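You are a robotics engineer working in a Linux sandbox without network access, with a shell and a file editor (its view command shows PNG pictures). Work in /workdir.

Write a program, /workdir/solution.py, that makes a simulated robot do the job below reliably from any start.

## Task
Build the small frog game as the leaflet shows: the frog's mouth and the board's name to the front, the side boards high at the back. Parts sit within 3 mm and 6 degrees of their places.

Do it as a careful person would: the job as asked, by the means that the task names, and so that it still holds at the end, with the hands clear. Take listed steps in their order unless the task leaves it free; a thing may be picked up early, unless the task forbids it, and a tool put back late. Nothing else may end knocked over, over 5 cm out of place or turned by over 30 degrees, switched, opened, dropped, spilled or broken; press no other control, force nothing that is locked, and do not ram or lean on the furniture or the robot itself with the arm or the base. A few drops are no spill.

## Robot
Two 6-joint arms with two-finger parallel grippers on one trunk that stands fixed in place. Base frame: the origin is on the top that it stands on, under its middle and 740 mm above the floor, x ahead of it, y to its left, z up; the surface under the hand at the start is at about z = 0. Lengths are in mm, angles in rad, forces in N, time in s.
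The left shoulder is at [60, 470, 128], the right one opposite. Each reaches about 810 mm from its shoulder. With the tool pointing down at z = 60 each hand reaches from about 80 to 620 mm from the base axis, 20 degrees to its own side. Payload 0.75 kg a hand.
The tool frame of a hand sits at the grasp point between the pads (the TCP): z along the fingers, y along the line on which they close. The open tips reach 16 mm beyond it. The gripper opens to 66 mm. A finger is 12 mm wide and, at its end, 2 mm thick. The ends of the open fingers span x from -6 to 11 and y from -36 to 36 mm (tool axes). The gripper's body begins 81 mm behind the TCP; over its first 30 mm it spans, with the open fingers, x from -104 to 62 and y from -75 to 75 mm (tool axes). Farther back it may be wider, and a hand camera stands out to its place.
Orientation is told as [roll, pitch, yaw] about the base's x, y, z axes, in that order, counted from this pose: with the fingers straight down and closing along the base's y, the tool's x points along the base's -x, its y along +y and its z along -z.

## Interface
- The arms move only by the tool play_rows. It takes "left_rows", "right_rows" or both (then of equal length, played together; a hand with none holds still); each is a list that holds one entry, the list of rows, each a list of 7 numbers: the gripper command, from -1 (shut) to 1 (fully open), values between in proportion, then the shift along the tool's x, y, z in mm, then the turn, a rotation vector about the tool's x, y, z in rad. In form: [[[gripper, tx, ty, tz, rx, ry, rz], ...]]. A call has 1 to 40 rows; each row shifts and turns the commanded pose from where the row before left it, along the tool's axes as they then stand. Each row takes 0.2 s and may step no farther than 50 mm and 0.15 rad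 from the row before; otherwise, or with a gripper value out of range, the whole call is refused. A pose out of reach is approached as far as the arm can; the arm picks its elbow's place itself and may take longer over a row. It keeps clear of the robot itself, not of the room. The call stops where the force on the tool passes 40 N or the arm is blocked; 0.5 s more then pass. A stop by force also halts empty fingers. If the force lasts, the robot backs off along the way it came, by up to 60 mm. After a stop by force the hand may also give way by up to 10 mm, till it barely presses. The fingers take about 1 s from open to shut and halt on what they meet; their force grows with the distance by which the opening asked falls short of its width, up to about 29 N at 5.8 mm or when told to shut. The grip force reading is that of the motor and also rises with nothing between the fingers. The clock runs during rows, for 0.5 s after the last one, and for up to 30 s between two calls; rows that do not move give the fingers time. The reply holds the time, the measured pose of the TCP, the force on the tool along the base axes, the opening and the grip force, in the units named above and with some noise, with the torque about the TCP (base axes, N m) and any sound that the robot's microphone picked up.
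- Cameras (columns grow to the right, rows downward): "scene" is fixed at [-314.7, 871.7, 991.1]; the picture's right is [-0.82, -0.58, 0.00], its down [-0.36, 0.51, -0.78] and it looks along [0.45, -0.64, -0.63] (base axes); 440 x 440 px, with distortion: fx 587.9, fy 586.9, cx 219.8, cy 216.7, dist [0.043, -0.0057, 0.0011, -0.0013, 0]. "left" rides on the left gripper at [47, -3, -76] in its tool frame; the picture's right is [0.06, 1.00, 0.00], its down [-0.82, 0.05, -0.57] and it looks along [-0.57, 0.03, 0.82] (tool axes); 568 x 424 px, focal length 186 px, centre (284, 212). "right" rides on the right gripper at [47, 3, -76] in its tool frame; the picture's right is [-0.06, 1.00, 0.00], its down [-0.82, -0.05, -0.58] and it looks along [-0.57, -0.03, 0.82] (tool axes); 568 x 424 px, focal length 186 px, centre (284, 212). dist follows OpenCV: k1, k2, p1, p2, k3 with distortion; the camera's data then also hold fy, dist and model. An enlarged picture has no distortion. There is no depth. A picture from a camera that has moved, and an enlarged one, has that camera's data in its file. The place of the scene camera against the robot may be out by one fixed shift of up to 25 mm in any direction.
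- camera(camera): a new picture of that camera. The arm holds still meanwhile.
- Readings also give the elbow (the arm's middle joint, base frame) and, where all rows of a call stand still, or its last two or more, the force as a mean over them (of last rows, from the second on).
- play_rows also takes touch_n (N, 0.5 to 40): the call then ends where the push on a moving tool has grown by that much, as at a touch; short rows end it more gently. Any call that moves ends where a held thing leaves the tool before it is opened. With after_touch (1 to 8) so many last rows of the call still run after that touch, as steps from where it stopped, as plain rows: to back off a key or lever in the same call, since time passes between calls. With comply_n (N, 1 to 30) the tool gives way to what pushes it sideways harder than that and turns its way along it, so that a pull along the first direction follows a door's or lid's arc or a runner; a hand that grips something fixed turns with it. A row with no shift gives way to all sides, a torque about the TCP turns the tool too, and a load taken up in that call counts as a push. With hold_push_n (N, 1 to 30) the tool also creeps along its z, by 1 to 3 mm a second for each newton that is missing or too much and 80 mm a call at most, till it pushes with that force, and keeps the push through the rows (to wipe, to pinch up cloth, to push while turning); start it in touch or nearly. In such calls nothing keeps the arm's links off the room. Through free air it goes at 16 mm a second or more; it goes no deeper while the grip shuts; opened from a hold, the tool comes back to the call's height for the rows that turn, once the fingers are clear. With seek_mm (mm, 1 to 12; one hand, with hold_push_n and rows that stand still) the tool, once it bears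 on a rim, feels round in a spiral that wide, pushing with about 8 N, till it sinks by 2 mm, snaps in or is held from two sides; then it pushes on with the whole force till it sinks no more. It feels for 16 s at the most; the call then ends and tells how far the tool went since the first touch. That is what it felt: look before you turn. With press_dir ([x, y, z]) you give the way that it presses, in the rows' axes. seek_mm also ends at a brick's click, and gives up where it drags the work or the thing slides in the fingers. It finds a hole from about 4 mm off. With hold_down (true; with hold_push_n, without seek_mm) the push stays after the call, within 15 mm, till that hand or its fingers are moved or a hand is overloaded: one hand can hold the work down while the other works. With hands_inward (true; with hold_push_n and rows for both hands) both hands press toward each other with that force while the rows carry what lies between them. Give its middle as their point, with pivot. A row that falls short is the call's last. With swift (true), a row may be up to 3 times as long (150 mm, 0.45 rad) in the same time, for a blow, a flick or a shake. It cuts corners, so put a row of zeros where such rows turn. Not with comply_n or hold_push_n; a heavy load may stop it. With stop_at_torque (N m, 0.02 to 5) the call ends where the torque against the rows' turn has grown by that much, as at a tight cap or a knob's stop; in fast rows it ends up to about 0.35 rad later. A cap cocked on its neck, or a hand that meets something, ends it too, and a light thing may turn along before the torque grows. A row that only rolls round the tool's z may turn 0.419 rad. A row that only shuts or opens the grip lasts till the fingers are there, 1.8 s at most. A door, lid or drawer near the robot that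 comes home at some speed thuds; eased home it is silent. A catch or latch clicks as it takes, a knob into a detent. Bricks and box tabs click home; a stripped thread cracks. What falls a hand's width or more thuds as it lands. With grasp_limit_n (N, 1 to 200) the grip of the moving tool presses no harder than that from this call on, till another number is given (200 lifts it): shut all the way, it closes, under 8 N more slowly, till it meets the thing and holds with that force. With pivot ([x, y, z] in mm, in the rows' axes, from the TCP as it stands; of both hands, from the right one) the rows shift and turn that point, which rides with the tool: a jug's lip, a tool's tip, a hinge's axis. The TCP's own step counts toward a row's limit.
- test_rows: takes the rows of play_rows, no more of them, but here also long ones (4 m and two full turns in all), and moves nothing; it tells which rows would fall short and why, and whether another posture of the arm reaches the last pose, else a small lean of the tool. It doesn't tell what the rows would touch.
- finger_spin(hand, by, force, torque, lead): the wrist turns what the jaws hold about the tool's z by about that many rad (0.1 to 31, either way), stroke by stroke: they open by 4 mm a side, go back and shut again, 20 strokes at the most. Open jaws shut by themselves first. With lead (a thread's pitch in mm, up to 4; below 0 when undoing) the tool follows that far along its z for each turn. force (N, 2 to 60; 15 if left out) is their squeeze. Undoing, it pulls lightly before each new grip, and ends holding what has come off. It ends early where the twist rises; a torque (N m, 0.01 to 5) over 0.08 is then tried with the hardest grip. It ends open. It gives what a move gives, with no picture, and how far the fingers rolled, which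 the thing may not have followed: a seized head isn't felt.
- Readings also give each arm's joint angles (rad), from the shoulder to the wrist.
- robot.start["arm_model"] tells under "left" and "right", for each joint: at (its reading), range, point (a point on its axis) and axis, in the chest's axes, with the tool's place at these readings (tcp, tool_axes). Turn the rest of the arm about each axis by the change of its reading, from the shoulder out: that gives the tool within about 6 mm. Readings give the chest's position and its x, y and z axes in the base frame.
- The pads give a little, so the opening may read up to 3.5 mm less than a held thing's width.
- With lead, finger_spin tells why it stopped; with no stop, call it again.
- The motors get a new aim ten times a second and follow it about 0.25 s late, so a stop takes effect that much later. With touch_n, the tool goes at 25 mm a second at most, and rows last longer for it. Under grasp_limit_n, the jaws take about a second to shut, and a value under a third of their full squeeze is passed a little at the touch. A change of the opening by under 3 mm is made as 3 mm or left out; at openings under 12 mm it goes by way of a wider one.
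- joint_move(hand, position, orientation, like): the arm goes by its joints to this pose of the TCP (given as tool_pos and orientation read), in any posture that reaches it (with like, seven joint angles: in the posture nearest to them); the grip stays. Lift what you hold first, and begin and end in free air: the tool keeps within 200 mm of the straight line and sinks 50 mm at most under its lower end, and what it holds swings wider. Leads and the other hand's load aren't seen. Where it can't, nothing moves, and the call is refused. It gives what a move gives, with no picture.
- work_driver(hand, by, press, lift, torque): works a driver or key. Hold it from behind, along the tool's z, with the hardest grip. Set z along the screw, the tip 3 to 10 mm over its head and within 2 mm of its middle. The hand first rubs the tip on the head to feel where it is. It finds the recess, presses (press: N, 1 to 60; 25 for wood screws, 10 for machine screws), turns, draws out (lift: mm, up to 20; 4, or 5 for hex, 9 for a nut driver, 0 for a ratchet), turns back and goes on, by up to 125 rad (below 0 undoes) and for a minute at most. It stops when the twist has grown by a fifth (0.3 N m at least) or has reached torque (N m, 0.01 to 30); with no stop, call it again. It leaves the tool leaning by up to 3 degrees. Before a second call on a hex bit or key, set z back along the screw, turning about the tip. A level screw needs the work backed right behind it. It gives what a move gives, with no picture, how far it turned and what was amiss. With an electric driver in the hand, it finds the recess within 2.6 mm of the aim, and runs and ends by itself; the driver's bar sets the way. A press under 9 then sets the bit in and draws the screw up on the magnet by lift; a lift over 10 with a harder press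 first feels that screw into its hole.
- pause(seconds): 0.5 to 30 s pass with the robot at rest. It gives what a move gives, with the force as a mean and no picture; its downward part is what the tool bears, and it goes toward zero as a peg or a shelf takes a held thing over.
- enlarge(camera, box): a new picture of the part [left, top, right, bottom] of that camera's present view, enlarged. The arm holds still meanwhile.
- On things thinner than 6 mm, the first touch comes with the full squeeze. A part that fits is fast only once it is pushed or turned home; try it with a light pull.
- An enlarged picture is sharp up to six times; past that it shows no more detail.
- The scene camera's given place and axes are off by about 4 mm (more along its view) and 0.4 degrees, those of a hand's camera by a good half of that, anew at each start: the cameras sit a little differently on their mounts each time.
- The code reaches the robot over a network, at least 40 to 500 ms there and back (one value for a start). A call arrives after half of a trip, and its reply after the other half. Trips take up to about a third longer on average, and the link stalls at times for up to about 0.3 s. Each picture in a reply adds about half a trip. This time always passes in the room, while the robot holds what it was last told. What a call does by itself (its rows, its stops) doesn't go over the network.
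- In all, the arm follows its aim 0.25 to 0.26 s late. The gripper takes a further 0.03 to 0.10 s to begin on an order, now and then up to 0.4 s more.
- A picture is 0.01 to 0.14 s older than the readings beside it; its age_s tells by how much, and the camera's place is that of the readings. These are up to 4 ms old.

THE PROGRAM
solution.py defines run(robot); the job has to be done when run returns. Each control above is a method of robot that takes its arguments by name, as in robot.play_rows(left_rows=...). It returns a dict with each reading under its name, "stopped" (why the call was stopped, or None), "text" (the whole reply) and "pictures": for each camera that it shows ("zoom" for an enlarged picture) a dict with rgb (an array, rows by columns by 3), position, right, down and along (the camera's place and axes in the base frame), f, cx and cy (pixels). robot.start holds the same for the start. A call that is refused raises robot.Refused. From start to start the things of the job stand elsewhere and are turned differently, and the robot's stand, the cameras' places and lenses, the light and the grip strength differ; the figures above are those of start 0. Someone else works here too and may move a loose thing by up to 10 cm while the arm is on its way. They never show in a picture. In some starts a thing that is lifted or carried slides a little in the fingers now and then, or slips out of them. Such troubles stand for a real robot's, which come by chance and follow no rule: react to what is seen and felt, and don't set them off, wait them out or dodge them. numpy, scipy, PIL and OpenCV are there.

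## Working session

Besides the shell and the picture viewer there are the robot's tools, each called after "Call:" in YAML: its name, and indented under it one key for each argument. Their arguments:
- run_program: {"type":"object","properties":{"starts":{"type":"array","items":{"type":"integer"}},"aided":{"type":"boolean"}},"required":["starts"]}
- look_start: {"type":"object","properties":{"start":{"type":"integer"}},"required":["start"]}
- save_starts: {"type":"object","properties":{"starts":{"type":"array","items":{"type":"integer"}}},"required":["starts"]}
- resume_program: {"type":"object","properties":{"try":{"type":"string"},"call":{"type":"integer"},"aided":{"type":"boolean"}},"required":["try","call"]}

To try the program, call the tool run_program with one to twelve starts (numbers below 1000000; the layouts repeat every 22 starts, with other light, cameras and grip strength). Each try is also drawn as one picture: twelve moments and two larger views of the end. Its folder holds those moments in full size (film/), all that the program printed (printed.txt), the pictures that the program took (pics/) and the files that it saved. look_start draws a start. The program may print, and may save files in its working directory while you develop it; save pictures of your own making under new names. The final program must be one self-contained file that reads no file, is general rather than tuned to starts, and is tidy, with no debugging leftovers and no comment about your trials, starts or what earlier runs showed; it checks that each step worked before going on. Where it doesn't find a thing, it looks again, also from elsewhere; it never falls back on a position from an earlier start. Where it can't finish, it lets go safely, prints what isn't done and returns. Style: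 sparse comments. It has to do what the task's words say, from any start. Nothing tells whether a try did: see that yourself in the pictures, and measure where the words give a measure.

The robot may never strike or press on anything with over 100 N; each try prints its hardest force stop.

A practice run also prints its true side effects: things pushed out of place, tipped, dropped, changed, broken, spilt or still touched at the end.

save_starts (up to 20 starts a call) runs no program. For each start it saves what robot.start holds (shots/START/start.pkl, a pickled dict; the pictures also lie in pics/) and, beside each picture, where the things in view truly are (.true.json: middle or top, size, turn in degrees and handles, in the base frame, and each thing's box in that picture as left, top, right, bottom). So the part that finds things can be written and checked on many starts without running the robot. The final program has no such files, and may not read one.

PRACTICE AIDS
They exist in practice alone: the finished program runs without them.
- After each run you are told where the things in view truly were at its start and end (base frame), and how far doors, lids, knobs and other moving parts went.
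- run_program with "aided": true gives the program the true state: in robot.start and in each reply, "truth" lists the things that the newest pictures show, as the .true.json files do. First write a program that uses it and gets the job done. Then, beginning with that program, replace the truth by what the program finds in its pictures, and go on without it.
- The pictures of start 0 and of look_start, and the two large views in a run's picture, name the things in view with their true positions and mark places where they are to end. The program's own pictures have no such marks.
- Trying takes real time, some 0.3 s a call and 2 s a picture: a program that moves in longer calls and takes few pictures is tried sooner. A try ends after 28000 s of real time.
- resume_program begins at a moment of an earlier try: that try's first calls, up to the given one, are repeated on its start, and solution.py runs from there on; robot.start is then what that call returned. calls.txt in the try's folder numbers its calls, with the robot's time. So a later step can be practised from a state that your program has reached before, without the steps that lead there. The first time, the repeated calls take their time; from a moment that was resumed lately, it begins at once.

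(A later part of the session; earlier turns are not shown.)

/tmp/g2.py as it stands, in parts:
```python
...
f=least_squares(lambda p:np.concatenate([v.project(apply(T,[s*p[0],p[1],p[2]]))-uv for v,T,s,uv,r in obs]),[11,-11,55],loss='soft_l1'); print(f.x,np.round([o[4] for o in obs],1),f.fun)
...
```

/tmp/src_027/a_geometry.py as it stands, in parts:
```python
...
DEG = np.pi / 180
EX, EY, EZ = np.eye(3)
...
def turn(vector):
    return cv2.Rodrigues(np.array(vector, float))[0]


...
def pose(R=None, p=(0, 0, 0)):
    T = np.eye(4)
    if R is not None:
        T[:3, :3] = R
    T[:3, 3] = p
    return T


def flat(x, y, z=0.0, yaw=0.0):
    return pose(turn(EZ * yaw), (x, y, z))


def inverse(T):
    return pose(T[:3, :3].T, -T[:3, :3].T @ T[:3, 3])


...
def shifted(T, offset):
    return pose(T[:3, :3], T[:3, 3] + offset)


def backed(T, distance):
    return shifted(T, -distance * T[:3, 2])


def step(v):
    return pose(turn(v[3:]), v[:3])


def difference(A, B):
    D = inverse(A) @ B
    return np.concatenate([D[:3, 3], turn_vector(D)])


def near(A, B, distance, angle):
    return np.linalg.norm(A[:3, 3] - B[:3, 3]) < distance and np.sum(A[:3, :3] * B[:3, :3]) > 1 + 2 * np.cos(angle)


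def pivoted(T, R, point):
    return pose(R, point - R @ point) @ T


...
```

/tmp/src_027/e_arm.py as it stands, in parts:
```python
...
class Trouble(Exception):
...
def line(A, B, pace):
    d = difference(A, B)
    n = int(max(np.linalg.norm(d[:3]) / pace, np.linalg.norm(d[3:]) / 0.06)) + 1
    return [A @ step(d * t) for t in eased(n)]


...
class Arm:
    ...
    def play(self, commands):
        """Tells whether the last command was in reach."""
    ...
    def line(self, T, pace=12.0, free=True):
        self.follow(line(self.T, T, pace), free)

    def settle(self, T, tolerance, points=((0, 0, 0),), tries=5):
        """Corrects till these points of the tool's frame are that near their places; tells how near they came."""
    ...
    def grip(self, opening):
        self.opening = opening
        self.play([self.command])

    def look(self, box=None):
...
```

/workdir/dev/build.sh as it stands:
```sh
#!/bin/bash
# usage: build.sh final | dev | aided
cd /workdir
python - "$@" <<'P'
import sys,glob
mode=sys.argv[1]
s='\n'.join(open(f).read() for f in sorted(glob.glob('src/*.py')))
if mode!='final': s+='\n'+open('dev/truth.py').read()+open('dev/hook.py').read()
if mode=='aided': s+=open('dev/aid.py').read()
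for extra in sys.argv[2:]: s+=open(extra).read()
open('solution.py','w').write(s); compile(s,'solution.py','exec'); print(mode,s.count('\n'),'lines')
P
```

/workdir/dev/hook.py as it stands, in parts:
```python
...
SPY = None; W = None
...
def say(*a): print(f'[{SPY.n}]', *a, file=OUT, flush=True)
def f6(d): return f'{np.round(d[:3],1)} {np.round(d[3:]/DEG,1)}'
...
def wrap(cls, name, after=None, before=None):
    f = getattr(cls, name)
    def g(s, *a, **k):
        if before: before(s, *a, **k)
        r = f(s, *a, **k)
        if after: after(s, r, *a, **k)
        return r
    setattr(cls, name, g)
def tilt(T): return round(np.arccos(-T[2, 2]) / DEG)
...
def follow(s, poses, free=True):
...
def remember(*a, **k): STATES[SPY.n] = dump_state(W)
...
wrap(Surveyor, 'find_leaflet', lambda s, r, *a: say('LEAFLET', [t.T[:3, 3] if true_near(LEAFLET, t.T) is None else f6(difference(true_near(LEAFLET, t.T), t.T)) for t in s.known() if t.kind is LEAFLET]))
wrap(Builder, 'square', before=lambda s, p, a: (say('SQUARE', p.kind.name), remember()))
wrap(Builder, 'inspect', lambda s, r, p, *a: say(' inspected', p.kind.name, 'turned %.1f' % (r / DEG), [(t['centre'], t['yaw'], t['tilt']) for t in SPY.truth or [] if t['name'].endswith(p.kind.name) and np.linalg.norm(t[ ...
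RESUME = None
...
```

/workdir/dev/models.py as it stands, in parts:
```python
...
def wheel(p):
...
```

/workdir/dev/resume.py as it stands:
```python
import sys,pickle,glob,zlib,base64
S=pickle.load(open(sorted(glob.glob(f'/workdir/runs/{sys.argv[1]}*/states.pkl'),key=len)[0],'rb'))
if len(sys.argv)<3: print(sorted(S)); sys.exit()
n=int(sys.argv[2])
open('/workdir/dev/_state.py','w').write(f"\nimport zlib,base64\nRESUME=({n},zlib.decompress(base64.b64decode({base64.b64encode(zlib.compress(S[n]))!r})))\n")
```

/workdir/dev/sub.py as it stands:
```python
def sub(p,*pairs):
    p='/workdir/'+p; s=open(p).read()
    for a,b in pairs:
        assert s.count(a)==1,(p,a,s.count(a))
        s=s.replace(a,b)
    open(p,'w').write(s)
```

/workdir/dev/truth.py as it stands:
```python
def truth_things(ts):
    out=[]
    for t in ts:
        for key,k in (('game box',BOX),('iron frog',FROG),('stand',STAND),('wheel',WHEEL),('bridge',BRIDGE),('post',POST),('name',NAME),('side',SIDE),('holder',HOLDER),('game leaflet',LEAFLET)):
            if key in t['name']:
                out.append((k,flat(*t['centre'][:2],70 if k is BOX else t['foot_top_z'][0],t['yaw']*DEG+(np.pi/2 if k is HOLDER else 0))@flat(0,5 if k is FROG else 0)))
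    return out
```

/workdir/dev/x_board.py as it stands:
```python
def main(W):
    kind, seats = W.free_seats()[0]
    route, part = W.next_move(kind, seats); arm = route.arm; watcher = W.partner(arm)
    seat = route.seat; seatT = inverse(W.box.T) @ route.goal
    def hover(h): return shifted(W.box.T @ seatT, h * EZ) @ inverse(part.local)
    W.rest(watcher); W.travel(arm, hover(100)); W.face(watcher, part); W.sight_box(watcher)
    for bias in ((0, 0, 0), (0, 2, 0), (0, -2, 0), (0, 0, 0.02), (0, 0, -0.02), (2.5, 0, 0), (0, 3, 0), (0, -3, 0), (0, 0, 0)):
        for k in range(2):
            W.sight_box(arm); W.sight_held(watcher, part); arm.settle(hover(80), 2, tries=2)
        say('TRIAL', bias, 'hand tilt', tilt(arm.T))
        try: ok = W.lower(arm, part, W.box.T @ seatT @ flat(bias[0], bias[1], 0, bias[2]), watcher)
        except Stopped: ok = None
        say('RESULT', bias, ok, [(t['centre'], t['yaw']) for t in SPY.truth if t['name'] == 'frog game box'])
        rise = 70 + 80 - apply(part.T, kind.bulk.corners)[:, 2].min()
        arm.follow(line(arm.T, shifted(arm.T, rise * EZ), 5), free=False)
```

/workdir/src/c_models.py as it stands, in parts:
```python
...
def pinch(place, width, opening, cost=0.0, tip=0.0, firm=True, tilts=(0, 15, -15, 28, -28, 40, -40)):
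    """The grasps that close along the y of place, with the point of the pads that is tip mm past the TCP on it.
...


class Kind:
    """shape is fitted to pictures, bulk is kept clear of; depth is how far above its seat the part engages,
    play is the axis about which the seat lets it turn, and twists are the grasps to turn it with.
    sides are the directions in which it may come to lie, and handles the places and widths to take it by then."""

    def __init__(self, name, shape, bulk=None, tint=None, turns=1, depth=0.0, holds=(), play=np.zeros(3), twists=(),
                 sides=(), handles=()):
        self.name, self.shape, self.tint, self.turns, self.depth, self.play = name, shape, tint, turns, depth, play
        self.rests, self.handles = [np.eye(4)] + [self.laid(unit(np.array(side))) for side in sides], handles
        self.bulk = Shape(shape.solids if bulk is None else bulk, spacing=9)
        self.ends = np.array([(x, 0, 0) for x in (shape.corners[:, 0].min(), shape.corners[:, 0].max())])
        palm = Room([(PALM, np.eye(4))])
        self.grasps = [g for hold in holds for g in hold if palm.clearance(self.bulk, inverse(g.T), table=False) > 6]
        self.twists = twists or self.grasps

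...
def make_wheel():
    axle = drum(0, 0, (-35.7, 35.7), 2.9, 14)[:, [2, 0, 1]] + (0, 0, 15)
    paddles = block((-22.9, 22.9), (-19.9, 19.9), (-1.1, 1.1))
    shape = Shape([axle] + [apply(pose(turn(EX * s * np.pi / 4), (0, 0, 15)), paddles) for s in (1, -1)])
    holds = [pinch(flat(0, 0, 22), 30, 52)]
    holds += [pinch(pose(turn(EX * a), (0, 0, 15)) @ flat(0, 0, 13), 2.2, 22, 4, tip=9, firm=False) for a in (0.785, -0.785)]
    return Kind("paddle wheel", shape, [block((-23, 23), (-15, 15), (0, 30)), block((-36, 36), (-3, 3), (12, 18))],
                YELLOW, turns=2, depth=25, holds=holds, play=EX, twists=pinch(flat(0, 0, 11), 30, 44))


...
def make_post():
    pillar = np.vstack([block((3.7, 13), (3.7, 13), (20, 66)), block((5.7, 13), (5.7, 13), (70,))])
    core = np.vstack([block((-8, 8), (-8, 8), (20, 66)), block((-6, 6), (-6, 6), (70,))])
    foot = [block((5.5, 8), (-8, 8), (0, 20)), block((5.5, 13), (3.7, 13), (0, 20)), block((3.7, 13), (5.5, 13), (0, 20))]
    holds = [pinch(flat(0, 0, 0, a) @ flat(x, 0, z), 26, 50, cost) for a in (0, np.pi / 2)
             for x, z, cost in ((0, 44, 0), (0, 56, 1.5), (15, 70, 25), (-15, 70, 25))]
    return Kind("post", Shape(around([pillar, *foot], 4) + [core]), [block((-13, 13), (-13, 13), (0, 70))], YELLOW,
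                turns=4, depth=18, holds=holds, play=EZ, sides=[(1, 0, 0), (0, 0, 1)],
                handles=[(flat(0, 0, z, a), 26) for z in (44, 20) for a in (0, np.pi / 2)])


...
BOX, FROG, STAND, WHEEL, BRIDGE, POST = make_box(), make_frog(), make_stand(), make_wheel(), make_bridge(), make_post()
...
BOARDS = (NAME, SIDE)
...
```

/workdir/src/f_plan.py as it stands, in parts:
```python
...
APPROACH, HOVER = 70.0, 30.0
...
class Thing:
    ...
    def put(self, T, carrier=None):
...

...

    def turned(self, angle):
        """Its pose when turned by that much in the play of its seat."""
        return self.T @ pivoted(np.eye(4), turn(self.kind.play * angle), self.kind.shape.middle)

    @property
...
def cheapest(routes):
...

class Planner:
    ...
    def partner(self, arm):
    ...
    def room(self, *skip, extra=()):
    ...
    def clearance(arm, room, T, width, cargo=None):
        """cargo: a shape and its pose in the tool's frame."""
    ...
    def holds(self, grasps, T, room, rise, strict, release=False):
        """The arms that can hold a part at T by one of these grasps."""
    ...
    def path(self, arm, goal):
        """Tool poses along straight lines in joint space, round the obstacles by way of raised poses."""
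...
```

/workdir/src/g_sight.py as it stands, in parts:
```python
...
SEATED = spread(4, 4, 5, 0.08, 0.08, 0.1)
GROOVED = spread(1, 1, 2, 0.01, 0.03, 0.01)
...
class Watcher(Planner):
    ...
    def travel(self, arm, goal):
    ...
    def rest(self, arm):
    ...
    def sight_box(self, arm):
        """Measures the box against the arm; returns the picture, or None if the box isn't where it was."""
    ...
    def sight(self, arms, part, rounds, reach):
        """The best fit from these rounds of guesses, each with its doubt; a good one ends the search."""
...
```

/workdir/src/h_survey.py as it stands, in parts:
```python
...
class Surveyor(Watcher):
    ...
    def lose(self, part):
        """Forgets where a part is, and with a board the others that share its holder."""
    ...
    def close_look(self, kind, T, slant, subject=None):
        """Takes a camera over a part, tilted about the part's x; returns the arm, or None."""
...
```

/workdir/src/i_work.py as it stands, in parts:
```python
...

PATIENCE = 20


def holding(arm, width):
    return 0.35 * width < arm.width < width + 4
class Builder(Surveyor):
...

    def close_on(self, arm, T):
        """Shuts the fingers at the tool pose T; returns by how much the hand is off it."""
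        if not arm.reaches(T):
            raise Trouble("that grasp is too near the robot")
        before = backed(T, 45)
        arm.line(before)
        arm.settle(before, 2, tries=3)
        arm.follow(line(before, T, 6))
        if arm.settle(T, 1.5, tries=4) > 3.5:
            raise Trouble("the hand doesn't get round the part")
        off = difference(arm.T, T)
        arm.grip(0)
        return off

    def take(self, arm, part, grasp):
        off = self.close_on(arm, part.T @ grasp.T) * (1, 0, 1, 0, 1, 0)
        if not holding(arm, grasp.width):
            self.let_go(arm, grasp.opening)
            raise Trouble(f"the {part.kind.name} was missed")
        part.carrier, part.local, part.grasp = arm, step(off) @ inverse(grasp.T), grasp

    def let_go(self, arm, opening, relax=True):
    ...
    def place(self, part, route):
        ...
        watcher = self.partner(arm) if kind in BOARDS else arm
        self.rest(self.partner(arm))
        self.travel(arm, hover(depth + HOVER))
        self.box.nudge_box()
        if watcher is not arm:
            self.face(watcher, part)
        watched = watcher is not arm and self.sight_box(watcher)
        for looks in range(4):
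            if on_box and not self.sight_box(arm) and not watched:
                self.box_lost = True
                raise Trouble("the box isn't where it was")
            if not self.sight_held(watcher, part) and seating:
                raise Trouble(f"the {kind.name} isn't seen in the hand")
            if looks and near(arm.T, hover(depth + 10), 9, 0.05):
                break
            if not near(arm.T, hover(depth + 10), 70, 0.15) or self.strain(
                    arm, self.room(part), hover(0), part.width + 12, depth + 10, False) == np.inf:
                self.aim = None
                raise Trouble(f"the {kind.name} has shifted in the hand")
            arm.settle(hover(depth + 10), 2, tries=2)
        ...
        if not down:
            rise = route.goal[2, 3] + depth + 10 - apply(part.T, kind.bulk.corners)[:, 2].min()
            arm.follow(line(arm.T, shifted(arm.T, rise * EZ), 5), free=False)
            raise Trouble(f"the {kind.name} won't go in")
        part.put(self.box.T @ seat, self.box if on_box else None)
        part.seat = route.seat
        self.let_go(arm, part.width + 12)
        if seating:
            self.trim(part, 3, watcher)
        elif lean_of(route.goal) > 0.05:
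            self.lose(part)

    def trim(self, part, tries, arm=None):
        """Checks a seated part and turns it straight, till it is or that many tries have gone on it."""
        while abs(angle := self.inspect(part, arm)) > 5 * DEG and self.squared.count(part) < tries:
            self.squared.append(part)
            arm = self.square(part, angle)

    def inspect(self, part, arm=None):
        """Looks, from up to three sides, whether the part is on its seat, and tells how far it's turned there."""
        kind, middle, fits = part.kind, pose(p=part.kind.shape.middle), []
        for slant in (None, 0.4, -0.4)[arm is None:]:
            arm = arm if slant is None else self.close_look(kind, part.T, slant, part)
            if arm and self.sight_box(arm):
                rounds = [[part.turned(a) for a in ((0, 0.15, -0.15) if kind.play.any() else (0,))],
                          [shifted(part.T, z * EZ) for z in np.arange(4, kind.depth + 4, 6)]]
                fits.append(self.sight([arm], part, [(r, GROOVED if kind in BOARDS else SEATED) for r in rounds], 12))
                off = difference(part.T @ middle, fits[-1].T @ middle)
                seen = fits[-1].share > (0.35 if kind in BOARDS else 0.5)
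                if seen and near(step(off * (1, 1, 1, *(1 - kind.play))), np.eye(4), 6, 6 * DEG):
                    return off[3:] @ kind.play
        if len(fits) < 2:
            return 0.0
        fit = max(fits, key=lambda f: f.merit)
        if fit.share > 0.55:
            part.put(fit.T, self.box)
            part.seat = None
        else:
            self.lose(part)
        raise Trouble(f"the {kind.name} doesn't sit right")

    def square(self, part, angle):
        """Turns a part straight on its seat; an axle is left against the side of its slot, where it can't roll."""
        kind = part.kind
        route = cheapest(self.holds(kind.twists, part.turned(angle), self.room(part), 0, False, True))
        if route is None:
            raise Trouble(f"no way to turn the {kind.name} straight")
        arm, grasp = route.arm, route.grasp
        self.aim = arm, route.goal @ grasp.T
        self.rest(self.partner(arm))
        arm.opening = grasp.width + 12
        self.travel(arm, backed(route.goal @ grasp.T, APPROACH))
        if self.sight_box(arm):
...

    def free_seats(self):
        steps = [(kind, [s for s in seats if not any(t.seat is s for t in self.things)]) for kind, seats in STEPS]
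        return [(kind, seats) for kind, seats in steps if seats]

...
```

Call:
resume_program:
  try: "027_start17"
  call: 809
  aided: true

```text
start 17: the program ran to its end; ended at 2312 s after 303 calls; force stops 0; side effects: none; picture: runs/032_start17/film.png
truly, at the start (base frame, mm): frog game box middle [327.0, 29.0, 44.0], turned -172.0 degrees; grooved corner post middle [293.0, -449.0, 35.0], turned -138.0 degrees; grooved corner post middle [365.0, -211.0, 35.0], turned 17.0 degrees; grooved corner post middle [247.0, -163.0, 35.0], turned 159.0 degrees; grooved corner post middle [226.0, -309.0, 35.0], turned 135.0 degrees; green name board middle [345.0, 360.0, 60.0], turned -1.0 degrees; red side board middle [345.0, 312.0, 40.0], turned -1.0 degrees; red side board middle [344.0, 264.0, 40.0], turned -1.0 degrees; green iron frog middle [220.0, -239.0, 30.0], turned -1.0 degrees; black mill stand middle [349.0, -365.0, 22.0], turned 171.0 degrees; brass paddle wheel middle [369.0, -460.0, 15.0], turned -53.0 degrees; black iron bridge middle [502.0, -415.0, 19.0], turned -13.0 degrees; black iron bridge middle [114.0, -207.0, 19.0], turned -60.0 degrees; wooden board holder middle [345.0, 312.0, 10.0], turned -91.0 degrees; frog game leaflet middle [639.0, 51.0, 133.0], turned -89.0 degrees
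truly, at the end (base frame, mm): frog game box middle [326.0, 29.0, 44.0], turned -172.0 degrees; grooved corner post middle [483.0, -69.0, 105.0], turned 9.0 degrees; grooved corner post middle [168.0, 127.0, 105.0], turned 8.0 degrees; grooved corner post middle [200.0, -107.0, 105.0], turned -86.0 degrees; grooved corner post middle [452.0, 165.0, 105.0], turned -172.0 degrees; green name board middle [342.0, -88.0, 124.0], turned -172.0 degrees; red side board middle [184.0, 10.0, 104.0], turned -82.0 degrees; red side board middle [467.0, 49.0, 104.0], turned -82.0 degrees; green iron frog middle [327.0, 20.0, 100.0], turned -173.0 degrees; black mill stand middle [317.0, 92.0, 92.0], turned -172.0 degrees; brass paddle wheel middle [320.0, 92.0, 103.0], turned 8.0 degrees; black iron bridge middle [410.0, 101.0, 89.0], turned 8.0 degrees; black iron bridge middle [227.0, 76.0, 89.0], turned 8.0 degrees; wooden board holder middle [344.0, 314.0, 10.0], turned -91.0 degrees; frog game leaflet middle [639.0, 51.0, 133.0], turned -89.0 degrees
calls 1112 pics 96 real 333 cpu 19
```

```bash
cd /workdir; grep -E "RESULT|STOP|Error" runs/032_start17/log.txt | cut -c1-220; grep END runs/032_start17/log.txt | cut -c1-900; python - <<'E'
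import pickle,json,glob
print(sorted(glob.glob('shots/17/pics/*')))
print(open(sorted(glob.glob('shots/17/pics/*scene*.true.json'))[0]).read()[:1500])
E
```

```text
[821] RESULT push 1 2.5 4 hand [-1.9 -4.3  0.2] [-0.2 -0.   0.1] 34.2 seen -9.2 [([326.0, 29.0, 44.0], -172.0, 0), ([319.0, 94.0, 103.0], 8.0, 9)]
[834] RESULT push -1 2.5 4 hand [2.2 4.1 0.3] [ 0.1 -0.  -0.2] 33.9 seen 8.2 [([326.0, 29.0, 44.0], -172.0, 0), ([319.0, 93.0, 103.0], 8.0, 9)]
[847] RESULT push 1 2.5 4 hand [-0.8 -4.3  1.4] [-0.1 -0.1  0.3] 33.9 seen -9.3 [([326.0, 29.0, 44.0], -172.0, 0), ([319.0, 94.0, 103.0], 8.0, 9)]
[859] RESULT push -1 2.5 4 hand [ 1.4  4.8 -0.7] [ 0.2  0.2 -0.1] 33.9 seen 8.4 [([326.0, 29.0, 44.0], -172.0, 0), ([319.0, 93.0, 103.0], 8.0, 9)]
[871] RESULT push 1 2.5 4 hand [-1.3 -4.4  0.2] [-0.3 -0.1  0.1] 34.2 seen -9.4 [([326.0, 29.0, 44.0], -172.0, 0), ([319.0, 94.0, 103.0], 8.0, 9)]
[884] RESULT push -1 2.5 4 hand [ 0.5  5.4 -0.2] [-0.1 -0.2  0. ] 34.2 seen 8.9 [([326.0, 29.0, 44.0], -172.0, 0), ([319.0, 93.0, 103.0], 8.0, 9)]
[896] RESULT push 1 2.5 4 hand [-1.8 -4.5  0.1] [-0.1  0.   0.1] 34.5 seen -9.3 [([326.0, 29.0, 44.0], -172.0, 0), ([319.0, 94.0, 103.0], 8.0, 9)]
[908] RESULT push -1 2.5 4 hand [1.8 4.5 0.1] [ 0.4  0.1 -0.1] 34.2 seen 9.0 [([326.0, 29.0, 44.0], -172.0, 0), ([319.0, 93.0, 103.0], 8.0, 9)]
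[920] RESULT close 1 2.5 4 hand [-1.1 -3.5  0.8] [-0.4  0.2  0.1] 31.8 seen -9.5 [([326.0, 29.0, 44.0], -172.0, 0), ([319.0, 94.0, 103.0], 8.0, 9)]
[933] RESULT close -1 2.5 4 hand [ 0.5  3.6 -1. ] [-0.2  0.1 -0.2] 31.5 seen 8.3 [([326.0, 29.0, 44.0], -172.0, 0), ([319.0, 93.0, 103.0], 8.0, 9)]
[946] RESULT close 1 2.5 4 hand [-1.  -3.3  0.6] [ 0.1 -0.2  0. ] 31.5 seen -9.0 [([326.0, 29.0, 44.0], -172.0, 0), ([319.0, 94.0, 103.0], 8.0, 9)]
[958] RESULT close -1 2.5 4 hand [1.  3.5 0.2] [ 0.1 -0.  -0.2] 31.5 seen 8.2 [([326.0, 29.0, 44.0], -172.0, 0), ([319.0, 93.0, 103.0], 8.0, 9)]
[970] RESULT close 1 2.5 4 hand [-1.5 -4.5  1. ] [ 0.1 -0.4  0.2] 30.9 seen -9.1 [([326.0, 29.0, 44.0], -172.0, 0), ([318.0, 94.0, 103.0], 8.0, 9)]
[984] RESULT close -1 2.5 4 hand [ 0.6  3.2 -0.7] [0.2 0.1 0. ] 30.9 seen 8.4 [([326.0, 29.0, 44.0], -172.0, 0), ([318.0, 93.0, 103.0], 8.0, 9)]
[996] RESULT close 1 2.5 4 hand [-1.  -3.2  1. ] [-0.3 -0.2 -0.2] 31.2 seen -9.2 [([326.0, 29.0, 44.0], -172.0, 0), ([318.0, 94.0, 103.0], 8.0, 9)]
[1009] RESULT close -1 2.5 4 hand [1.8 4.1 0.1] [ 0.   0.  -0.4] 31.5 seen 8.5 [([326.0, 29.0, 44.0], -172.0, 0), ([318.0, 92.0, 103.0], 8.0, 9)]
[1021] RESULT push 1 2.5 6 hand [-2.2 -4.5  0.2] [-0.5  0.1  0.4] 34.8 seen -9.0 [([326.0, 29.0, 44.0], -172.0, 0), ([317.0, 94.0, 103.0], 8.0, 9)]
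[1034] RESULT push -1 2.5 6 hand [ 2.3  5.4 -0.5] [ 0.   0.  -0.4] 34.5 seen 8.4 [([326.0, 29.0, 44.0], -172.0, 0), ([318.0, 92.0, 103.0], 8.0, 9)]
[1047] RESULT push 1 2.5 6 hand [-1.4 -4.7 -0.8] [-0.7  0.1  0.2] 34.2 seen -9.3 [([326.0, 29.0, 44.0], -172.0, 0), ([318.0, 94.0, 103.0], 8.0, 9)]
[1062] RESULT push -1 2.5 6 hand [ 1.2  5.4 -1. ] [ 0.3 -0.  -0.5] 34.2 seen 8.4 [([326.0, 29.0, 44.0], -172.0, 0), ([318.0, 92.0, 103.0], 8.0, 9)]
[1074] RESULT push 1 2.5 6 hand [-2.6 -4.7  0.2] [-0.4 -0.1  0.1] 34.2 seen -9.1 [([326.0, 29.0, 44.0], -172.0, 0), ([317.0, 94.0, 103.0], 8.0, 9)]
[1086] RESULT push -1 2.5 6 hand [1.3 5.4 0.2] [ 0.6 -0.2 -0.1] 34.2 seen 8.4 [([326.0, 29.0, 44.0], -172.0, 0), ([319.0, 92.0, 103.0], 8.0, 9)]
[1099] RESULT push 1 2.5 6 hand [-2.1 -4.2  0.8] [-0.6 -0.1  0.5] 34.8 seen -8.7 [([326.0, 29.0, 44.0], -172.0, 0), ([319.0, 94.0, 103.0], 8.0, 9)]
[1112] RESULT push -1 2.5 6 hand [ 1.7  5.4 -0.4] [0.3 0.  0.1] 34.5 seen 8.8 [([326.0, 29.0, 44.0], -172.0, 0), ([320.0, 92.0, 103.0], 8.0, 9)]
[1112] END [('frog game box', [326.0, 29.0, 44.0], -172.0, 0), ('grooved corner post', [483.0, -69.0, 105.0], 9.0, 0), ('grooved corner post', [168.0, 127.0, 105.0], 8.0, 0), ('grooved corner post', [200.0, -107.0, 105.0], -86.0, 0), ('grooved corner post', [452.0, 165.0, 105.0], -172.0, 0), ('green name board', [342.0, -88.0, 124.0], -172.0, 0), ('red side board', [184.0, 10.0, 104.0], -82.0, 0), ('red side board', [467.0, 49.0, 104.0], -82.0, 0), ('green iron frog', [327.0, 20.0, 100.0], -173.0, 0), ('black mill stand', [317.0, 92.0, 92.0], -172.0, 0), ('brass paddle wheel', [320.0, 92.0, 103.0], 8.0, 9), ('black iron bridge', [410.0, 101.0, 89.0], 8.0, 0), ('black iron bridge', [227.0, 76.0, 89.0], 8.0, 0), ('wooden board holder', [344.0, 314.0, 10.0], -91.0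, 0), ('frog game leaflet', [639.0, 51.0, 133.0], -89.0, 0)]
['shots/17/pics/000_left.json', 'shots/17/pics/000_left.png', 'shots/17/pics/000_left.true.json', 'shots/17/pics/000_right.json', 'shots/17/pics/000_right.png', 'shots/17/pics/000_right.true.json', 'shots/17/pics/000_scene.json', 'shots/17/pics/000_scene.png', 'shots/17/pics/000_scene.true.json']
{"time_s": 0.0, "things": [{"name": "frog game box", "centre": [327.0, 29.0, 44.0], "size": [320.0, 270.0, 88.0], "yaw": -172.0, "tilt": 0, "foot_top_z": [0.0, 88.0], "box": [111, 171, 285, 302]}, {"name": "grooved corner post", "centre": [293.0, -449.0, 35.0], "size": [26.0, 26.0, 70.0], "yaw": -138.0, "tilt": 0, "foot_top_z": [0.0, 70.0], "box": [286, 109, 300, 134]}, {"name": "grooved corner post", "centre": [365.0, -211.0, 35.0], "size": [26.0, 26.0, 70.0], "yaw": 17.0, "tilt": 0, "foot_top_z": [0.0, 70.0], "box": [229, 147, 241, 175]}, {"name": "grooved corner post", "centre": [247.0, -163.0, 35.0], "size": [26.0, 26.0, 70.0], "yaw": 159.0, "tilt": 0, "foot_top_z": [0.0, 70.0], "box": [260, 172, 276, 192]}, {"name": "grooved corner post", "centre": [226.0, -309.0, 35.0], "size": [26.0, 26.0, 70.0], "yaw": 135.0, "tilt": 0, "foot_top_z": [0.0, 70.0], "box": [288, 143, 305, 168]}, {"name": "green name board", "centre": [345.0, 360.0, 60.0], "size": [268.0, 6.0, 108.0], "yaw": -1.0, "tilt": 0, "foot_top_z": [6.0, 114.0], "box": [47, 299, 170, 382]}, {"name": "red side board", "centre": [345.0, 312.0, 40.0], "size": [218.0, 6.0, 68.0], "yaw": -1.0, "tilt": 0, "foot_top_z": [6.0, 74.0], "box": [75, 285, 172, 353]}, {"name": "red side board", "centre": [344.0, 264.0, 40.0], "size": [218.0, 6.0, 68.0], "yaw": -1.0, "tilt": 0, "foot_top_z": [6.0, 74.0], "box": [91, 268, 178, 329]}, {"name": "green iron frog", "centre": [220.0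, -239.0, 30.0], "size": [78.0, 57.0, 60.0], "yaw": -1
```

```bash
cd /workdir; cat > dev/x_sq.py <<'E'

def spin(W, part, arm):
    middle = pose(p=part.kind.shape.middle)
    fit = W.sight([arm], part, [([part.turned(a) for a in (0, 0.15, -0.15)], SEATED)], 12)
    return round(difference(part.T @ middle, fit.T @ middle)[3] / DEG, 1), round(fit.share, 2), [t['tilt'] for t in SPY.truth if t['name'] == 'brass paddle wheel']

def push(W, part, sign, lean, reach, z):
    kind = part.kind
    route = cheapest(W.holds(pinch(flat(0, 0, z), 30, 44), part.turned(lean * sign), W.room(part), 0, False, True))
    arm, grasp = route.arm, route.grasp
    W.rest(W.partner(arm))
    arm.opening = 46
    W.travel(arm, backed(route.goal @ grasp.T, APPROACH))
    W.sight_box(arm)
    T = part.turned(lean * sign) @ grasp.T
    before = backed(T, 45)
    arm.line(before); arm.settle(before, 2, tries=3); arm.follow(line(before, T, 6)); arm.settle(T, 1.5, tries=4)
    side = sign * np.cross(part.T[:3, :3] @ kind.play, EZ)
    arm.line(shifted(T, (8 + reach) * side), 1.5, free=False)
    d = difference(T, arm.T); w = arm.width
    during = spin(W, part, arm)
    arm.grip(56)
    arm.line(backed(shifted(arm.T, -6 * side), APPROACH), 8)
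    a = W.inspect(part, arm)
    arm.robot.pause(seconds=4); arm.look()
    say('RESULT', z, sign, round(lean / DEG, 1), reach, 'tilt', tilt(T), 'hand', f6(d), w, during, 'seen %.1f' % (a / DEG), [(t['centre'], t['yaw'], t['tilt']) for t in SPY.truth if t['name'] in ('brass paddle wheel',)])

def main(W):
    w = next(t for t in W.things if t.kind is WHEEL)
    for z, lean in ((11, 2.5), (11, 6), (11, 10), (15, 2.5), (15, 6), (15, 10), (6, 2.5), (6, 6)):
        for k in range(2):
            push(W, w, (-1) ** k, lean * DEG, 5, z)
E
python dev/resume.py 027_start17 809 && dev/build.sh dev dev/_state.py dev/x_sq.py
```

```text
dev 2067 lines
```

Call:
resume_program:
  try: "027_start17"
  call: 809
  aided: true

```text
start 17: the program ran to its end; ended at 2127 s after 151 calls; force stops 0; side effects: none; picture: runs/033_start17/film.png
truly, at the start (base frame, mm): frog game box middle [327.0, 29.0, 44.0], turned -172.0 degrees; grooved corner post middle [293.0, -449.0, 35.0], turned -138.0 degrees; grooved corner post middle [365.0, -211.0, 35.0], turned 17.0 degrees; grooved corner post middle [247.0, -163.0, 35.0], turned 159.0 degrees; grooved corner post middle [226.0, -309.0, 35.0], turned 135.0 degrees; green name board middle [345.0, 360.0, 60.0], turned -1.0 degrees; red side board middle [345.0, 312.0, 40.0], turned -1.0 degrees; red side board middle [344.0, 264.0, 40.0], turned -1.0 degrees; green iron frog middle [220.0, -239.0, 30.0], turned -1.0 degrees; black mill stand middle [349.0, -365.0, 22.0], turned 171.0 degrees; brass paddle wheel middle [369.0, -460.0, 15.0], turned -53.0 degrees; black iron bridge middle [502.0, -415.0, 19.0], turned -13.0 degrees; black iron bridge middle [114.0, -207.0, 19.0], turned -60.0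 degrees; wooden board holder middle [345.0, 312.0, 10.0], turned -91.0 degrees; frog game leaflet middle [639.0, 51.0, 133.0], turned -89.0 degrees
truly, at the end (base frame, mm): frog game box middle [326.0, 29.0, 44.0], turned -172.0 degrees; grooved corner post middle [484.0, -69.0, 105.0], turned 9.0 degrees; grooved corner post middle [168.0, 127.0, 105.0], turned 8.0 degrees; grooved corner post middle [200.0, -107.0, 105.0], turned -86.0 degrees; grooved corner post middle [452.0, 165.0, 105.0], turned -172.0 degrees; green name board middle [342.0, -88.0, 124.0], turned -172.0 degrees; red side board middle [184.0, 10.0, 104.0], turned -82.0 degrees; red side board middle [467.0, 49.0, 104.0], turned -82.0 degrees; green iron frog middle [328.0, 20.0, 100.0], turned -172.0 degrees; black mill stand middle [317.0, 93.0, 92.0], turned -172.0 degrees; brass paddle wheel middle [319.0, 93.0, 103.0], turned 7.0 degrees; black iron bridge middle [410.0, 101.0, 89.0], turned 8.0 degrees; black iron bridge middle [227.0, 76.0, 89.0], turned 8.0 degrees; wooden board holder middle [344.0, 314.0, 10.0], turned -91.0 degrees; frog game leaflet middle [639.0, 51.0, 133.0], turned -89.0 degrees
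ceback (most recent call last):
  File "solution.py", line 2027, in run
    try: main(W)
         ~~~~^^^
  File "solution.py", line 2067, in main
    push(W, w, (-1) ** k, lean * DEG, 5, z)
    ~~~~^^^^^^^^^^^^^^^^^^^^^^^^^^^^^^^^^^^
  File "solution.py", line 2045, in push
    arm, grasp = route.arm, route.grasp
                 ^^^^^^^^^
AttributeError: 'NoneType' object has no attribute 'arm'

calls 960 pics 60 real 208 cpu 11
```

```bash
cd /workdir; grep -E "RESULT|STOP|Error" runs/033_start17/log.txt | cut -c1-220
```

```text
[821] RESULT 11 1 2.5 5 tilt 3 hand [ -2.8 -10.4  -0.1] [-0.1 -0.1  0.5] 46.2 (np.float64(-3.5), np.float32(0.85), [4]) seen -9.4 [([319.0, 94.0, 103.0], 8.0, 9)]
[837] RESULT 11 -1 2.5 5 tilt 2 hand [-0.5 11.1 -0.1] [ 0.2 -0.3 -0.2] 46.2 (np.float64(4.1), np.float32(0.87), [4]) seen 8.6 [([319.0, 92.0, 103.0], 8.0, 9)]
[850] RESULT 11 1 6.0 5 tilt 6 hand [ -0.6 -10.4  -0.4] [-0.7 -0.1  0.4] 46.5 (np.float64(0.6), np.float32(0.79), [0]) seen 0.3 [([319.0, 94.0, 103.0], 8.0, 0)]
[862] RESULT 11 -1 6.0 5 tilt 6 hand [ 1.5 10.  -1.1] [ 0.3 -0.3  0. ] 45.6 (np.float64(0.2), np.float32(0.79), [0]) seen 8.4 [([319.0, 94.0, 103.0], 8.0, 9)]
[874] RESULT 11 1 10.0 5 tilt 10 hand [-2.1 -9.9 -1.3] [-0.6 -0.2  0.1] 46.2 (np.float64(3.8), np.float32(0.87), [4]) seen 4.2 [([319.0, 94.0, 103.0], 8.0, 4)]
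[886] RESULT 11 -1 10.0 5 tilt 18 hand [ 5.4  7.7 -2.8] [ 0.6  0.1 -0.8] 44.7 (np.float64(-9.0), np.float32(0.88), [9]) seen -9.8 [([319.0, 93.0, 103.0], 7.0, 9)]
[899] RESULT 15 1 2.5 5 tilt 2 hand [-1.1 -9.8 -1.4] [-0.4 -0.1  0.1] 45.9 (np.float64(-2.2), np.float32(0.82), [3]) seen -9.4 [([319.0, 94.0, 103.0], 8.0, 9)]
[911] RESULT 15 -1 2.5 5 tilt 2 hand [ -0.8 -10.4  -0.2] [-0.3  0.1 -0.3] 45.6 (np.float64(2.4), np.float32(0.74), [3]) seen 8.5 [([319.0, 93.0, 103.0], 8.0, 9)]
[924] RESULT 15 1 6.0 5 tilt 6 hand [-1.5 -9.6 -2. ] [-0.4 -0.1  0.6] 45.9 (np.float64(1.9), np.float32(0.86), [2]) seen 1.3 [([319.0, 94.0, 103.0], 8.0, 2)]
[936] RESULT 15 -1 6.0 5 tilt 6 hand [ 2.1 10.4 -0.7] [ 0.4 -0.1 -0.4] 45.9 (np.float64(-1.1), np.float32(0.82), [1]) seen -0.0 [([319.0, 92.0, 103.0], 8.0, 1)]
[948] RESULT 15 1 10.0 5 tilt 10 hand [ -1.8 -10.6  -2.7] [-0.6 -0.1  0.1] 46.2 (np.float64(5.7), np.float32(0.81), [7]) seen 6.4 [([318.0, 94.0, 103.0], 8.0, 7)]
[960] RESULT 15 -1 10.0 5 tilt 18 hand [ 3.7  7.9 -3.5] [ 0.6 -0.1 -0.5] 44.7 (np.float64(-9.0), np.float32(0.89), [8]) seen -9.6 [([319.0, 93.0, 103.0], 7.0, 9)]
AttributeError: 'NoneType' object has no attribute 'arm'
```

```bash
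cd /workdir; for r in runs/027_start* runs/024*; do grep -E "inspect paddle wheel" $r/log.txt | sed -E 's/.*moved \[ *([-0-9.]+) .*/\1/' | tr '\n' ' '; echo; done; grep -E "inspect paddle wheel" runs/032_start17/log.txt | sed -E 's/.*moved \[ *([-0-9.]+) .*/\1/' | tr '\n' ' '
```

```text
2.9 
1.3 1.1 
-1. 0.2 0.4 0.8 1.3 1.7 2.8 2.8 
0.6 -1. 
-2.3 -0.3 2.5 3.2 2.3 3.1 3.1 3.1 
-0.5 0. -0.2 -0.6 -1.1 -1.4 -1.3 -1.8 
0.2 0.1 0.1 0.2 -0.4 -0.9 -0.5 
-0.7 -0.9 -0.9 -2.3 -1.3 -0.8 0.1 1.9 
-1.8 -2.8 -3.7 -3.4 -2.8 -2.2 -4.2 
1.3 2.9 3.1 2.1 
-1.3 -2. -2.1 -1.8 
-0.1 2.4 0.7 1.4 
-3. 
1.9 
-0.7 -1.3 -2.8 -3. -2.8 -2.8 
0.4 -0.6 -1.1 -0.2 
-2.4 -1.1 
-0. 

-2.2 

0.3 -0.4 0.2 1. 1.2 1.1 
-1.6 
1.6 0.6 1.2 1.3 2.4 2.4 
-1.7 -1.2 -1.1 -1.3 -0.9 -1.8 -0.9 -1.4 -1. -0.9 -1.3 -1.4 -0.4 -0.2 -0. -0.3 -0.2 0.4 0.3 -0.1 -0.4 -1.6 -1.6 -1.8 
```

```bash
cd /workdir; python - <<'E'
import sys; sys.path.insert(0,'dev')
from sub import sub
sub('src/c_models.py',
('''    play is the axis about which the seat lets it turn, and twists are the grasps to turn it with.
''','''    play marks the shifts and turns that its seat leaves free, and twists are the grasps to set it straight with.
'''),
('play=np.zeros(3), twists=(),','play=(0,) * 6, twists=(),'),
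('''        self.name, self.shape, self.tint, self.turns, self.depth, self.play = name, shape, tint, turns, depth, play
''','''        self.name, self.shape, self.tint, self.turns, self.depth, self.play = name, shape, tint, turns, depth, np.array(play)
'''),
('play=EX, twists=pinch(flat(0, 0, 11), 30, 44))','play=(1, 0, 0, 1, 0, 0), twists=pinch(flat(0, 0, 11), 30, 42))'),
('play=EZ, sides','play=(0, 0, 0, 0, 0, 1), sides'))
sub('src/f_plan.py',
('''    def turned(self, angle):
        """Its pose when turned by that much in the play of its seat."""
        return self.T @ pivoted(np.eye(4), turn(self.kind.play * angle), self.kind.shape.middle)
''','''    def moved(self, off):
        """Its pose after this small step about its middle."""
        middle = pose(p=self.kind.shape.middle)
        return self.T @ middle @ step(off) @ inverse(middle)
'''))
s=open('src/i_work.py').read()
a=s.index('    def trim(self'); b=s.index('    def free_seats')
s=s[:a]+'''    def trim(self, part, tries, arm=None):
        """Checks a seated part and sets it straight, till it is or that many tries have gone on it."""
        while (out := np.abs(off := self.inspect(part, arm)) > STRAIGHT).any() and self.squared.count(part) < tries:
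            self.squared.append(part)
            arm = self.square(part, off) if out[0] or out[5] else self.prop(part)

    def inspect(self, part, arm=None):
        """Looks, from up to three sides, whether the part is on its seat, and tells how it lies in its play there."""
        kind, middle, fits = part.kind, pose(p=part.kind.shape.middle), []
        for slant in (None, 0.4, -0.4)[arm is None:]:
            arm = arm if slant is None else self.close_look(kind, part.T, slant, part)
            if arm and self.sight_box(arm):
                rounds = [[part.moved(a * kind.play) for a in ((0, 0.15, -0.15) if kind.play.any() else (0,))],
                          [shifted(part.T, z * EZ) for z in np.arange(4, kind.depth + 4, 6)]]
                fits.append(self.sight([arm], part, [(r, GROOVED if kind in BOARDS else SEATED) for r in rounds], 12))
                off = difference(part.T @ middle, fits[-1].T @ middle)
                seen = fits[-1].share > (0.35 if kind in BOARDS else 0.5)
                if seen and near(step(off * (1, 1, 1, *(1 - kind.play[3:]))), np.eye(4), 6, 6 * DEG):
                    return off * kind.play
        if len(fits) < 2:
            return np.zeros(6)
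        fit = max(fits, key=lambda f: f.merit)
        if fit.share > 0.55:
            part.put(fit.T, self.box)
            part.seat = None
        else:
            self.lose(part)
        raise Trouble(f"the {kind.name} doesn't sit right")

    def approach(self, part, route, opening):
        """Brings the hand over a seated part; returns the tool's pose at the part."""
        if route is None:
            raise Trouble(f"no way to set the {part.kind.name} straight")
        arm, T = route.arm, route.goal @ route.grasp.T
        self.aim, on_box = (arm, T), inverse(self.box.T) @ T
        self.rest(self.partner(arm))
        arm.opening = opening
        self.travel(arm, backed(T, APPROACH))
        self.check_box(arm)
        return self.box.T @ on_box

    def square(self, part, off):
        """Grips a part that is off in its seat's play, and takes it to the middle."""
        route = cheapest(self.holds(part.kind.twists, part.moved(off), self.room(part), 0, False, True))
        T = self.approach(part, route, route and route.grasp.width + 12)
        arm, opening = route.arm, route.arm.opening
        self.enter(arm, T)
        arm.grip(0)
        goal = part.T @ inverse(part.moved(off)) @ arm.T
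        arm.line(goal, 2, free=False)
        if abs(difference(part.T, arm.T @ inverse(goal) @ part.T)[0]) > 0.8:
            arm.follow([goal] * 2, free=False)
        self.let_go(arm, opening, relax=False)
        return arm

    def prop(self, wheel):
        """Pushes the wheel upright with the flat of a finger, and its axle to the side of the slot, where it can't roll."""
        room, pushes = self.room(wheel), {}
        for sign in (1, -1):
            push = 10 * sign * np.cross(wheel.T[:3, 0], EZ)
            for route in self.holds(WHEEL.twists, wheel.moved(np.eye(6)[3] * sign * PROP_LEAN), room, 0, False):
                if self.clearance(route.arm, room, shifted(route.goal @ route.grasp.T, push), 44) > 1:
                    pushes[route] = push
        route = cheapest(pushes)
        T = self.approach(wheel, route, 40)
        self.enter(route.arm, T)
        route.arm.line(shifted(T, pushes[route]), 1.5, free=False)
        self.let_go(route.arm, 48, relax=False)
        return route.arm

'''+s[b:]
open('src/i_work.py','w').write(s)
sub('src/i_work.py',
('PATIENCE = 20\n','PATIENCE = 20\nSTRAIGHT = np.array([1.6] * 3 + [4.7 * DEG] * 3)\nPROP_LEAN = 8.8 * DEG  # the fingers taper by 6 degrees\n'),
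('''    def close_on(self, arm, T):
        """Shuts the fingers at the tool pose T; returns by how much the hand is off it."""
''','''    def check_box(self, arm):
        if not self.sight_box(arm):
            self.box_lost = True
            raise Trouble("the box isn't where it was")

    def enter(self, arm, T):
        """Takes the open fingers round a part, to the tool pose T."""
'''),
('''        off = difference(arm.T, T)
        arm.grip(0)
        return off

    def take(self, arm, part, grasp):
        off = self.close_on(arm, part.T @ grasp.T) * (1, 0, 1, 0, 1, 0)
''','''
    def take(self, arm, part, grasp):
        self.enter(arm, part.T @ grasp.T)
        off = difference(arm.T, part.T @ grasp.T) * (1, 0, 1, 0, 1, 0)
        arm.grip(0)
'''),
('''            if on_box and not self.sight_box(arm) and not watched:
                self.box_lost = True
                raise Trouble("the box isn't where it was")
''','''            if on_box:
                (self.sight_box if watched else self.check_box)(arm)
'''),
('self.trim(part, 3, watcher)','self.trim(part, 0 if kind is WHEEL else 3, watcher)'))
sub('dev/hook.py',
("wrap(Builder, 'square', before=lambda s, p, a: (say('SQUARE', p.kind.name), remember()))","wrap(Builder, 'square', before=lambda s, p, a: (say('SQUARE', p.kind.name), remember()))\nwrap(Builder, 'prop', before=lambda s, p: (say('PROP', p.kind.name), remember()))"),
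("'turned %.1f' % (r / DEG)","'off %.1f turned %.1f' % (r[0], r[3:].sum() / DEG)"))
E
grep -n "turned(" src/*.py dev/dry.py
cat > dev/x_sq.py <<'E'

def main(W):
    w = next(t for t in W.things if t.kind is WHEEL)
    for k in range(6):
        W.square(w, W.inspect(w) - np.array([2.6 * (-1) ** k, 0, 0, 0, 0, 0]) * 0) if k < 0 else None
        off = W.inspect(w)
        real = w.local.copy()
        w.put(w.moved(np.array([2.6 * (-1) ** k, 0, 0, 0.15 * (-1) ** (k // 2), 0, 0])), W.box)
        W.square(w, off - np.array([2.6 * (-1) ** k, 0, 0, 0.15 * (-1) ** (k // 2), 0, 0]))
        w.local = real
        say('TRIAL'); W.squared = []
        W.trim(w, 6)
        W.arms[0].robot.pause(seconds=4); W.inspect(w)
E
python dev/resume.py 027_start3 598 && dev/build.sh dev dev/_state.py dev/x_sq.py
```

```text
dev 2076 lines
```

Call:
resume_program:
  try: "027_start3"
  call: 598
  aided: true

```text
start 3: the program ran to its end; ended at 1564 s after 334 calls; force stops 0; side effects: none; picture: runs/034_start3/film.png
truly, at the start (base frame, mm): frog game box middle [273.0, 43.0, 44.0], turned -85.0 degrees; grooved corner post middle [197.0, -290.0, 35.0], turned -144.0 degrees; grooved corner post middle [263.0, -316.0, 35.0], turned -144.0 degrees; grooved corner post middle [320.0, -393.0, 35.0], turned 98.0 degrees; grooved corner post middle [374.0, -258.0, 35.0], turned -175.0 degrees; green name board middle [235.0, 356.0, 60.0], turned 0.0 degrees; red side board middle [234.0, 308.0, 40.0], turned 0.0 degrees; red side board middle [234.0, 260.0, 40.0], turned 0.0 degrees; green iron frog middle [59.0, -122.0, 30.0], turned -65.0 degrees; black mill stand middle [1.0, -284.0, 22.0], turned -51.0 degrees; brass paddle wheel middle [248.0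, -453.0, 15.0], turned -160.0 degrees; black iron bridge middle [174.0, -384.0, 19.0], turned -12.0 degrees; black iron bridge middle [212.0, -225.0, 19.0], turned 178.0 degrees; frog game leaflet middle [556.0, 7.0, 133.0], turned -92.0 degrees; wooden board holder middle [234.0, 308.0, 10.0], turned -90.0 degrees
truly, at the end (base frame, mm): frog game box middle [273.0, 43.0, 44.0], turned -85.0 degrees; grooved corner post middle [403.0, -89.0, 105.0], turned -85.0 degrees; grooved corner post middle [167.0, -110.0, 105.0], turned -177.0 degrees; grooved corner post middle [378.0, 196.0, 105.0], turned -86.0 degrees; grooved corner post middle [143.0, 175.0, 105.0], turned -175.0 degrees; green name board middle [390.0, 53.0, 124.0], turned -85.0 degrees; red side board middle [285.0, -99.0, 104.0], turned 5.0 degrees; red side board middle [259.0, 186.0, 104.0], turned 5.0 degrees; green iron frog middle [281.0, 44.0, 100.0], turned -85.0 degrees; black mill stand middle [207.0, 38.0, 92.0], turned 95.0 degrees; brass paddle wheel middle [207.0, 37.0, 103.0], turned 95.0 degrees; black iron bridge middle [221.0, -53.0, 89.0], turned -86.0 degrees; black iron bridge middle [206.0, 130.0, 89.0], turned -85.0 degrees; wooden board holder middle [234.0, 308.0, 10.0], turned -91.0 degrees; frog game leaflet middle [556.0, 7.0, 133.0], turned -92.0 degrees
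calls 932 pics 105 real 366 cpu 31
```

```bash
cd /workdir; grep -E "TRIAL|STOP|Error|inspected|SQUARE|PROP|rouble" runs/034_start3/log.txt | cut -c1-220
```

```text
[601]  inspected paddle wheel off -2.8 turned 8.4 [([207.0, 40.0, 103.0], 95.0, 9)]
[601] SQUARE paddle wheel
[611] TRIAL
[614]  inspected paddle wheel off 1.7 turned 9.7 [([208.0, 36.0, 103.0], 95.0, 9)]
[614] SQUARE paddle wheel
[625]  inspected paddle wheel off -0.3 turned -4.7 [([208.0, 38.0, 103.0], 95.0, 0)]
[625] PROP paddle wheel
[635]  inspected paddle wheel off -0.0 turned 4.6 [([207.0, 37.0, 103.0], 95.0, 3)]
[639]  inspected paddle wheel off 0.0 turned 2.3 [([207.0, 37.0, 103.0], 95.0, 3)]
[642]  inspected paddle wheel off 0.1 turned 2.4 [([207.0, 37.0, 103.0], 95.0, 3)]
[642] SQUARE paddle wheel
[651] TRIAL
[654]  inspected paddle wheel off -2.4 turned 8.4 [([207.0, 40.0, 103.0], 95.0, 9)]
[654] SQUARE paddle wheel
[666]  inspected paddle wheel off 0.2 turned -4.6 [([208.0, 37.0, 103.0], 95.0, 4)]
[670]  inspected paddle wheel off 0.8 turned -4.9 [([208.0, 37.0, 103.0], 95.0, 4)]
[673]  inspected paddle wheel off 1.4 turned -4.9 [([208.0, 37.0, 103.0], 95.0, 4)]
[673] SQUARE paddle wheel
[682] TRIAL
[685]  inspected paddle wheel off 1.2 turned -9.6 [([207.0, 36.0, 103.0], 95.0, 9)]
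[685] PROP paddle wheel
[695]  inspected paddle wheel off 1.4 turned 7.2 [([207.0, 36.0, 103.0], 95.0, 9)]
[695] PROP paddle wheel
[705]  inspected paddle wheel off 1.3 turned 7.5 [([207.0, 37.0, 103.0], 95.0, 9)]
[705] PROP paddle wheel
[715]  inspected paddle wheel off 0.5 turned 9.1 [([207.0, 37.0, 103.0], 95.0, 9)]
[715] PROP paddle wheel
[725]  inspected paddle wheel off 0.2 turned 8.2 [([207.0, 37.0, 103.0], 95.0, 7)]
[725] PROP paddle wheel
[735]  inspected paddle wheel off 0.3 turned 10.4 [([207.0, 37.0, 103.0], 95.0, 9)]
[735] PROP paddle wheel
[745]  inspected paddle wheel off 0.5 turned 8.4 [([207.0, 38.0, 103.0], 95.0, 9)]
[749]  inspected paddle wheel off 0.3 turned 8.5 [([207.0, 38.0, 103.0], 95.0, 9)]
[752]  inspected paddle wheel off -0.1 turned 8.6 [([207.0, 38.0, 103.0], 95.0, 9)]
[752] SQUARE paddle wheel
[761] TRIAL
[764]  inspected paddle wheel off -1.9 turned -8.6 [([208.0, 40.0, 103.0], 95.0, 8)]
[764] SQUARE paddle wheel
[775]  inspected paddle wheel off 0.2 turned -9.4 [([208.0, 37.0, 103.0], 94.0, 9)]
[775] PROP paddle wheel
[786]  inspected paddle wheel off 0.2 turned 10.5 [([207.0, 37.0, 103.0], 95.0, 9)]
[786] PROP paddle wheel
[796]  inspected paddle wheel off 0.2 turned 8.0 [([207.0, 38.0, 103.0], 95.0, 9)]
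[796] PROP paddle wheel
[806]  inspected paddle wheel off 0.1 turned 7.7 [([207.0, 38.0, 103.0], 95.0, 9)]
[806] PROP paddle wheel
[816]  inspected paddle wheel off -1.0 turned 4.2 [([207.0, 38.0, 103.0], 95.0, 3)]
[820]  inspected paddle wheel off -0.7 turned 2.0 [([207.0, 38.0, 103.0], 95.0, 3)]
[823]  inspected paddle wheel off 0.1 turned 2.0 [([207.0, 38.0, 103.0], 95.0, 3)]
[823] SQUARE paddle wheel
[832] TRIAL
[835]  inspected paddle wheel off 1.0 turned 6.1 [([207.0, 36.0, 103.0], 95.0, 5)]
[835] PROP paddle wheel
[845]  inspected paddle wheel off 0.9 turned 4.2 [([207.0, 36.0, 103.0], 95.0, 3)]
[849]  inspected paddle wheel off 1.1 turned 1.9 [([207.0, 36.0, 103.0], 95.0, 3)]
[852]  inspected paddle wheel off 1.5 turned 2.0 [([207.0, 36.0, 103.0], 95.0, 3)]
[852] SQUARE paddle wheel
[862] TRIAL
[865]  inspected paddle wheel off -2.9 turned 8.6 [([207.0, 40.0, 103.0], 95.0, 9)]
[865] SQUARE paddle wheel
[877]  inspected paddle wheel off 0.6 turned -9.3 [([208.0, 37.0, 103.0], 95.0, 9)]
[877] PROP paddle wheel
[887]  inspected paddle wheel off 1.0 turned 8.8 [([207.0, 37.0, 103.0], 95.0, 9)]
[887] PROP paddle wheel
[897]  inspected paddle wheel off 1.0 turned 7.5 [([207.0, 37.0, 103.0], 95.0, 9)]
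[897] PROP paddle wheel
[908]  inspected paddle wheel off 1.1 turned 7.8 [([207.0, 37.0, 103.0], 95.0, 7)]
[908] PROP paddle wheel
[918]  inspected paddle wheel off 1.0 turned 8.0 [([207.0, 37.0, 103.0], 95.0, 9)]
[918] PROP paddle wheel
[928]  inspected paddle wheel off 0.9 turned 7.7 [([207.0, 37.0, 103.0], 95.0, 9)]
[932]  inspected paddle wheel off 0.5 turned 8.6 [([207.0, 37.0, 103.0], 95.0, 9)]
```

```bash
cd /workdir; python - <<'E'
import sys; sys.path.insert(0,'dev')
from sub import sub
sub('src/i_work.py',
('''        self.enter(route.arm, T)
        route.arm.line(shifted(T, pushes[route]), 1.5, free=False)
        self.let_go(route.arm, 48, relax=False)
        return route.arm
''','''        arm = route.arm
        self.enter(arm, T)
        arm.line(shifted(T, pushes[route]), 1.5, free=False)
        arm.grip(48)
        arm.line(T, 3, free=False)
        arm.line(backed(T, APPROACH), 8)
        return arm
'''))
E
python dev/resume.py 027_start3 598 && dev/build.sh dev dev/_state.py dev/x_sq.py
```

```text
dev 2079 lines
```

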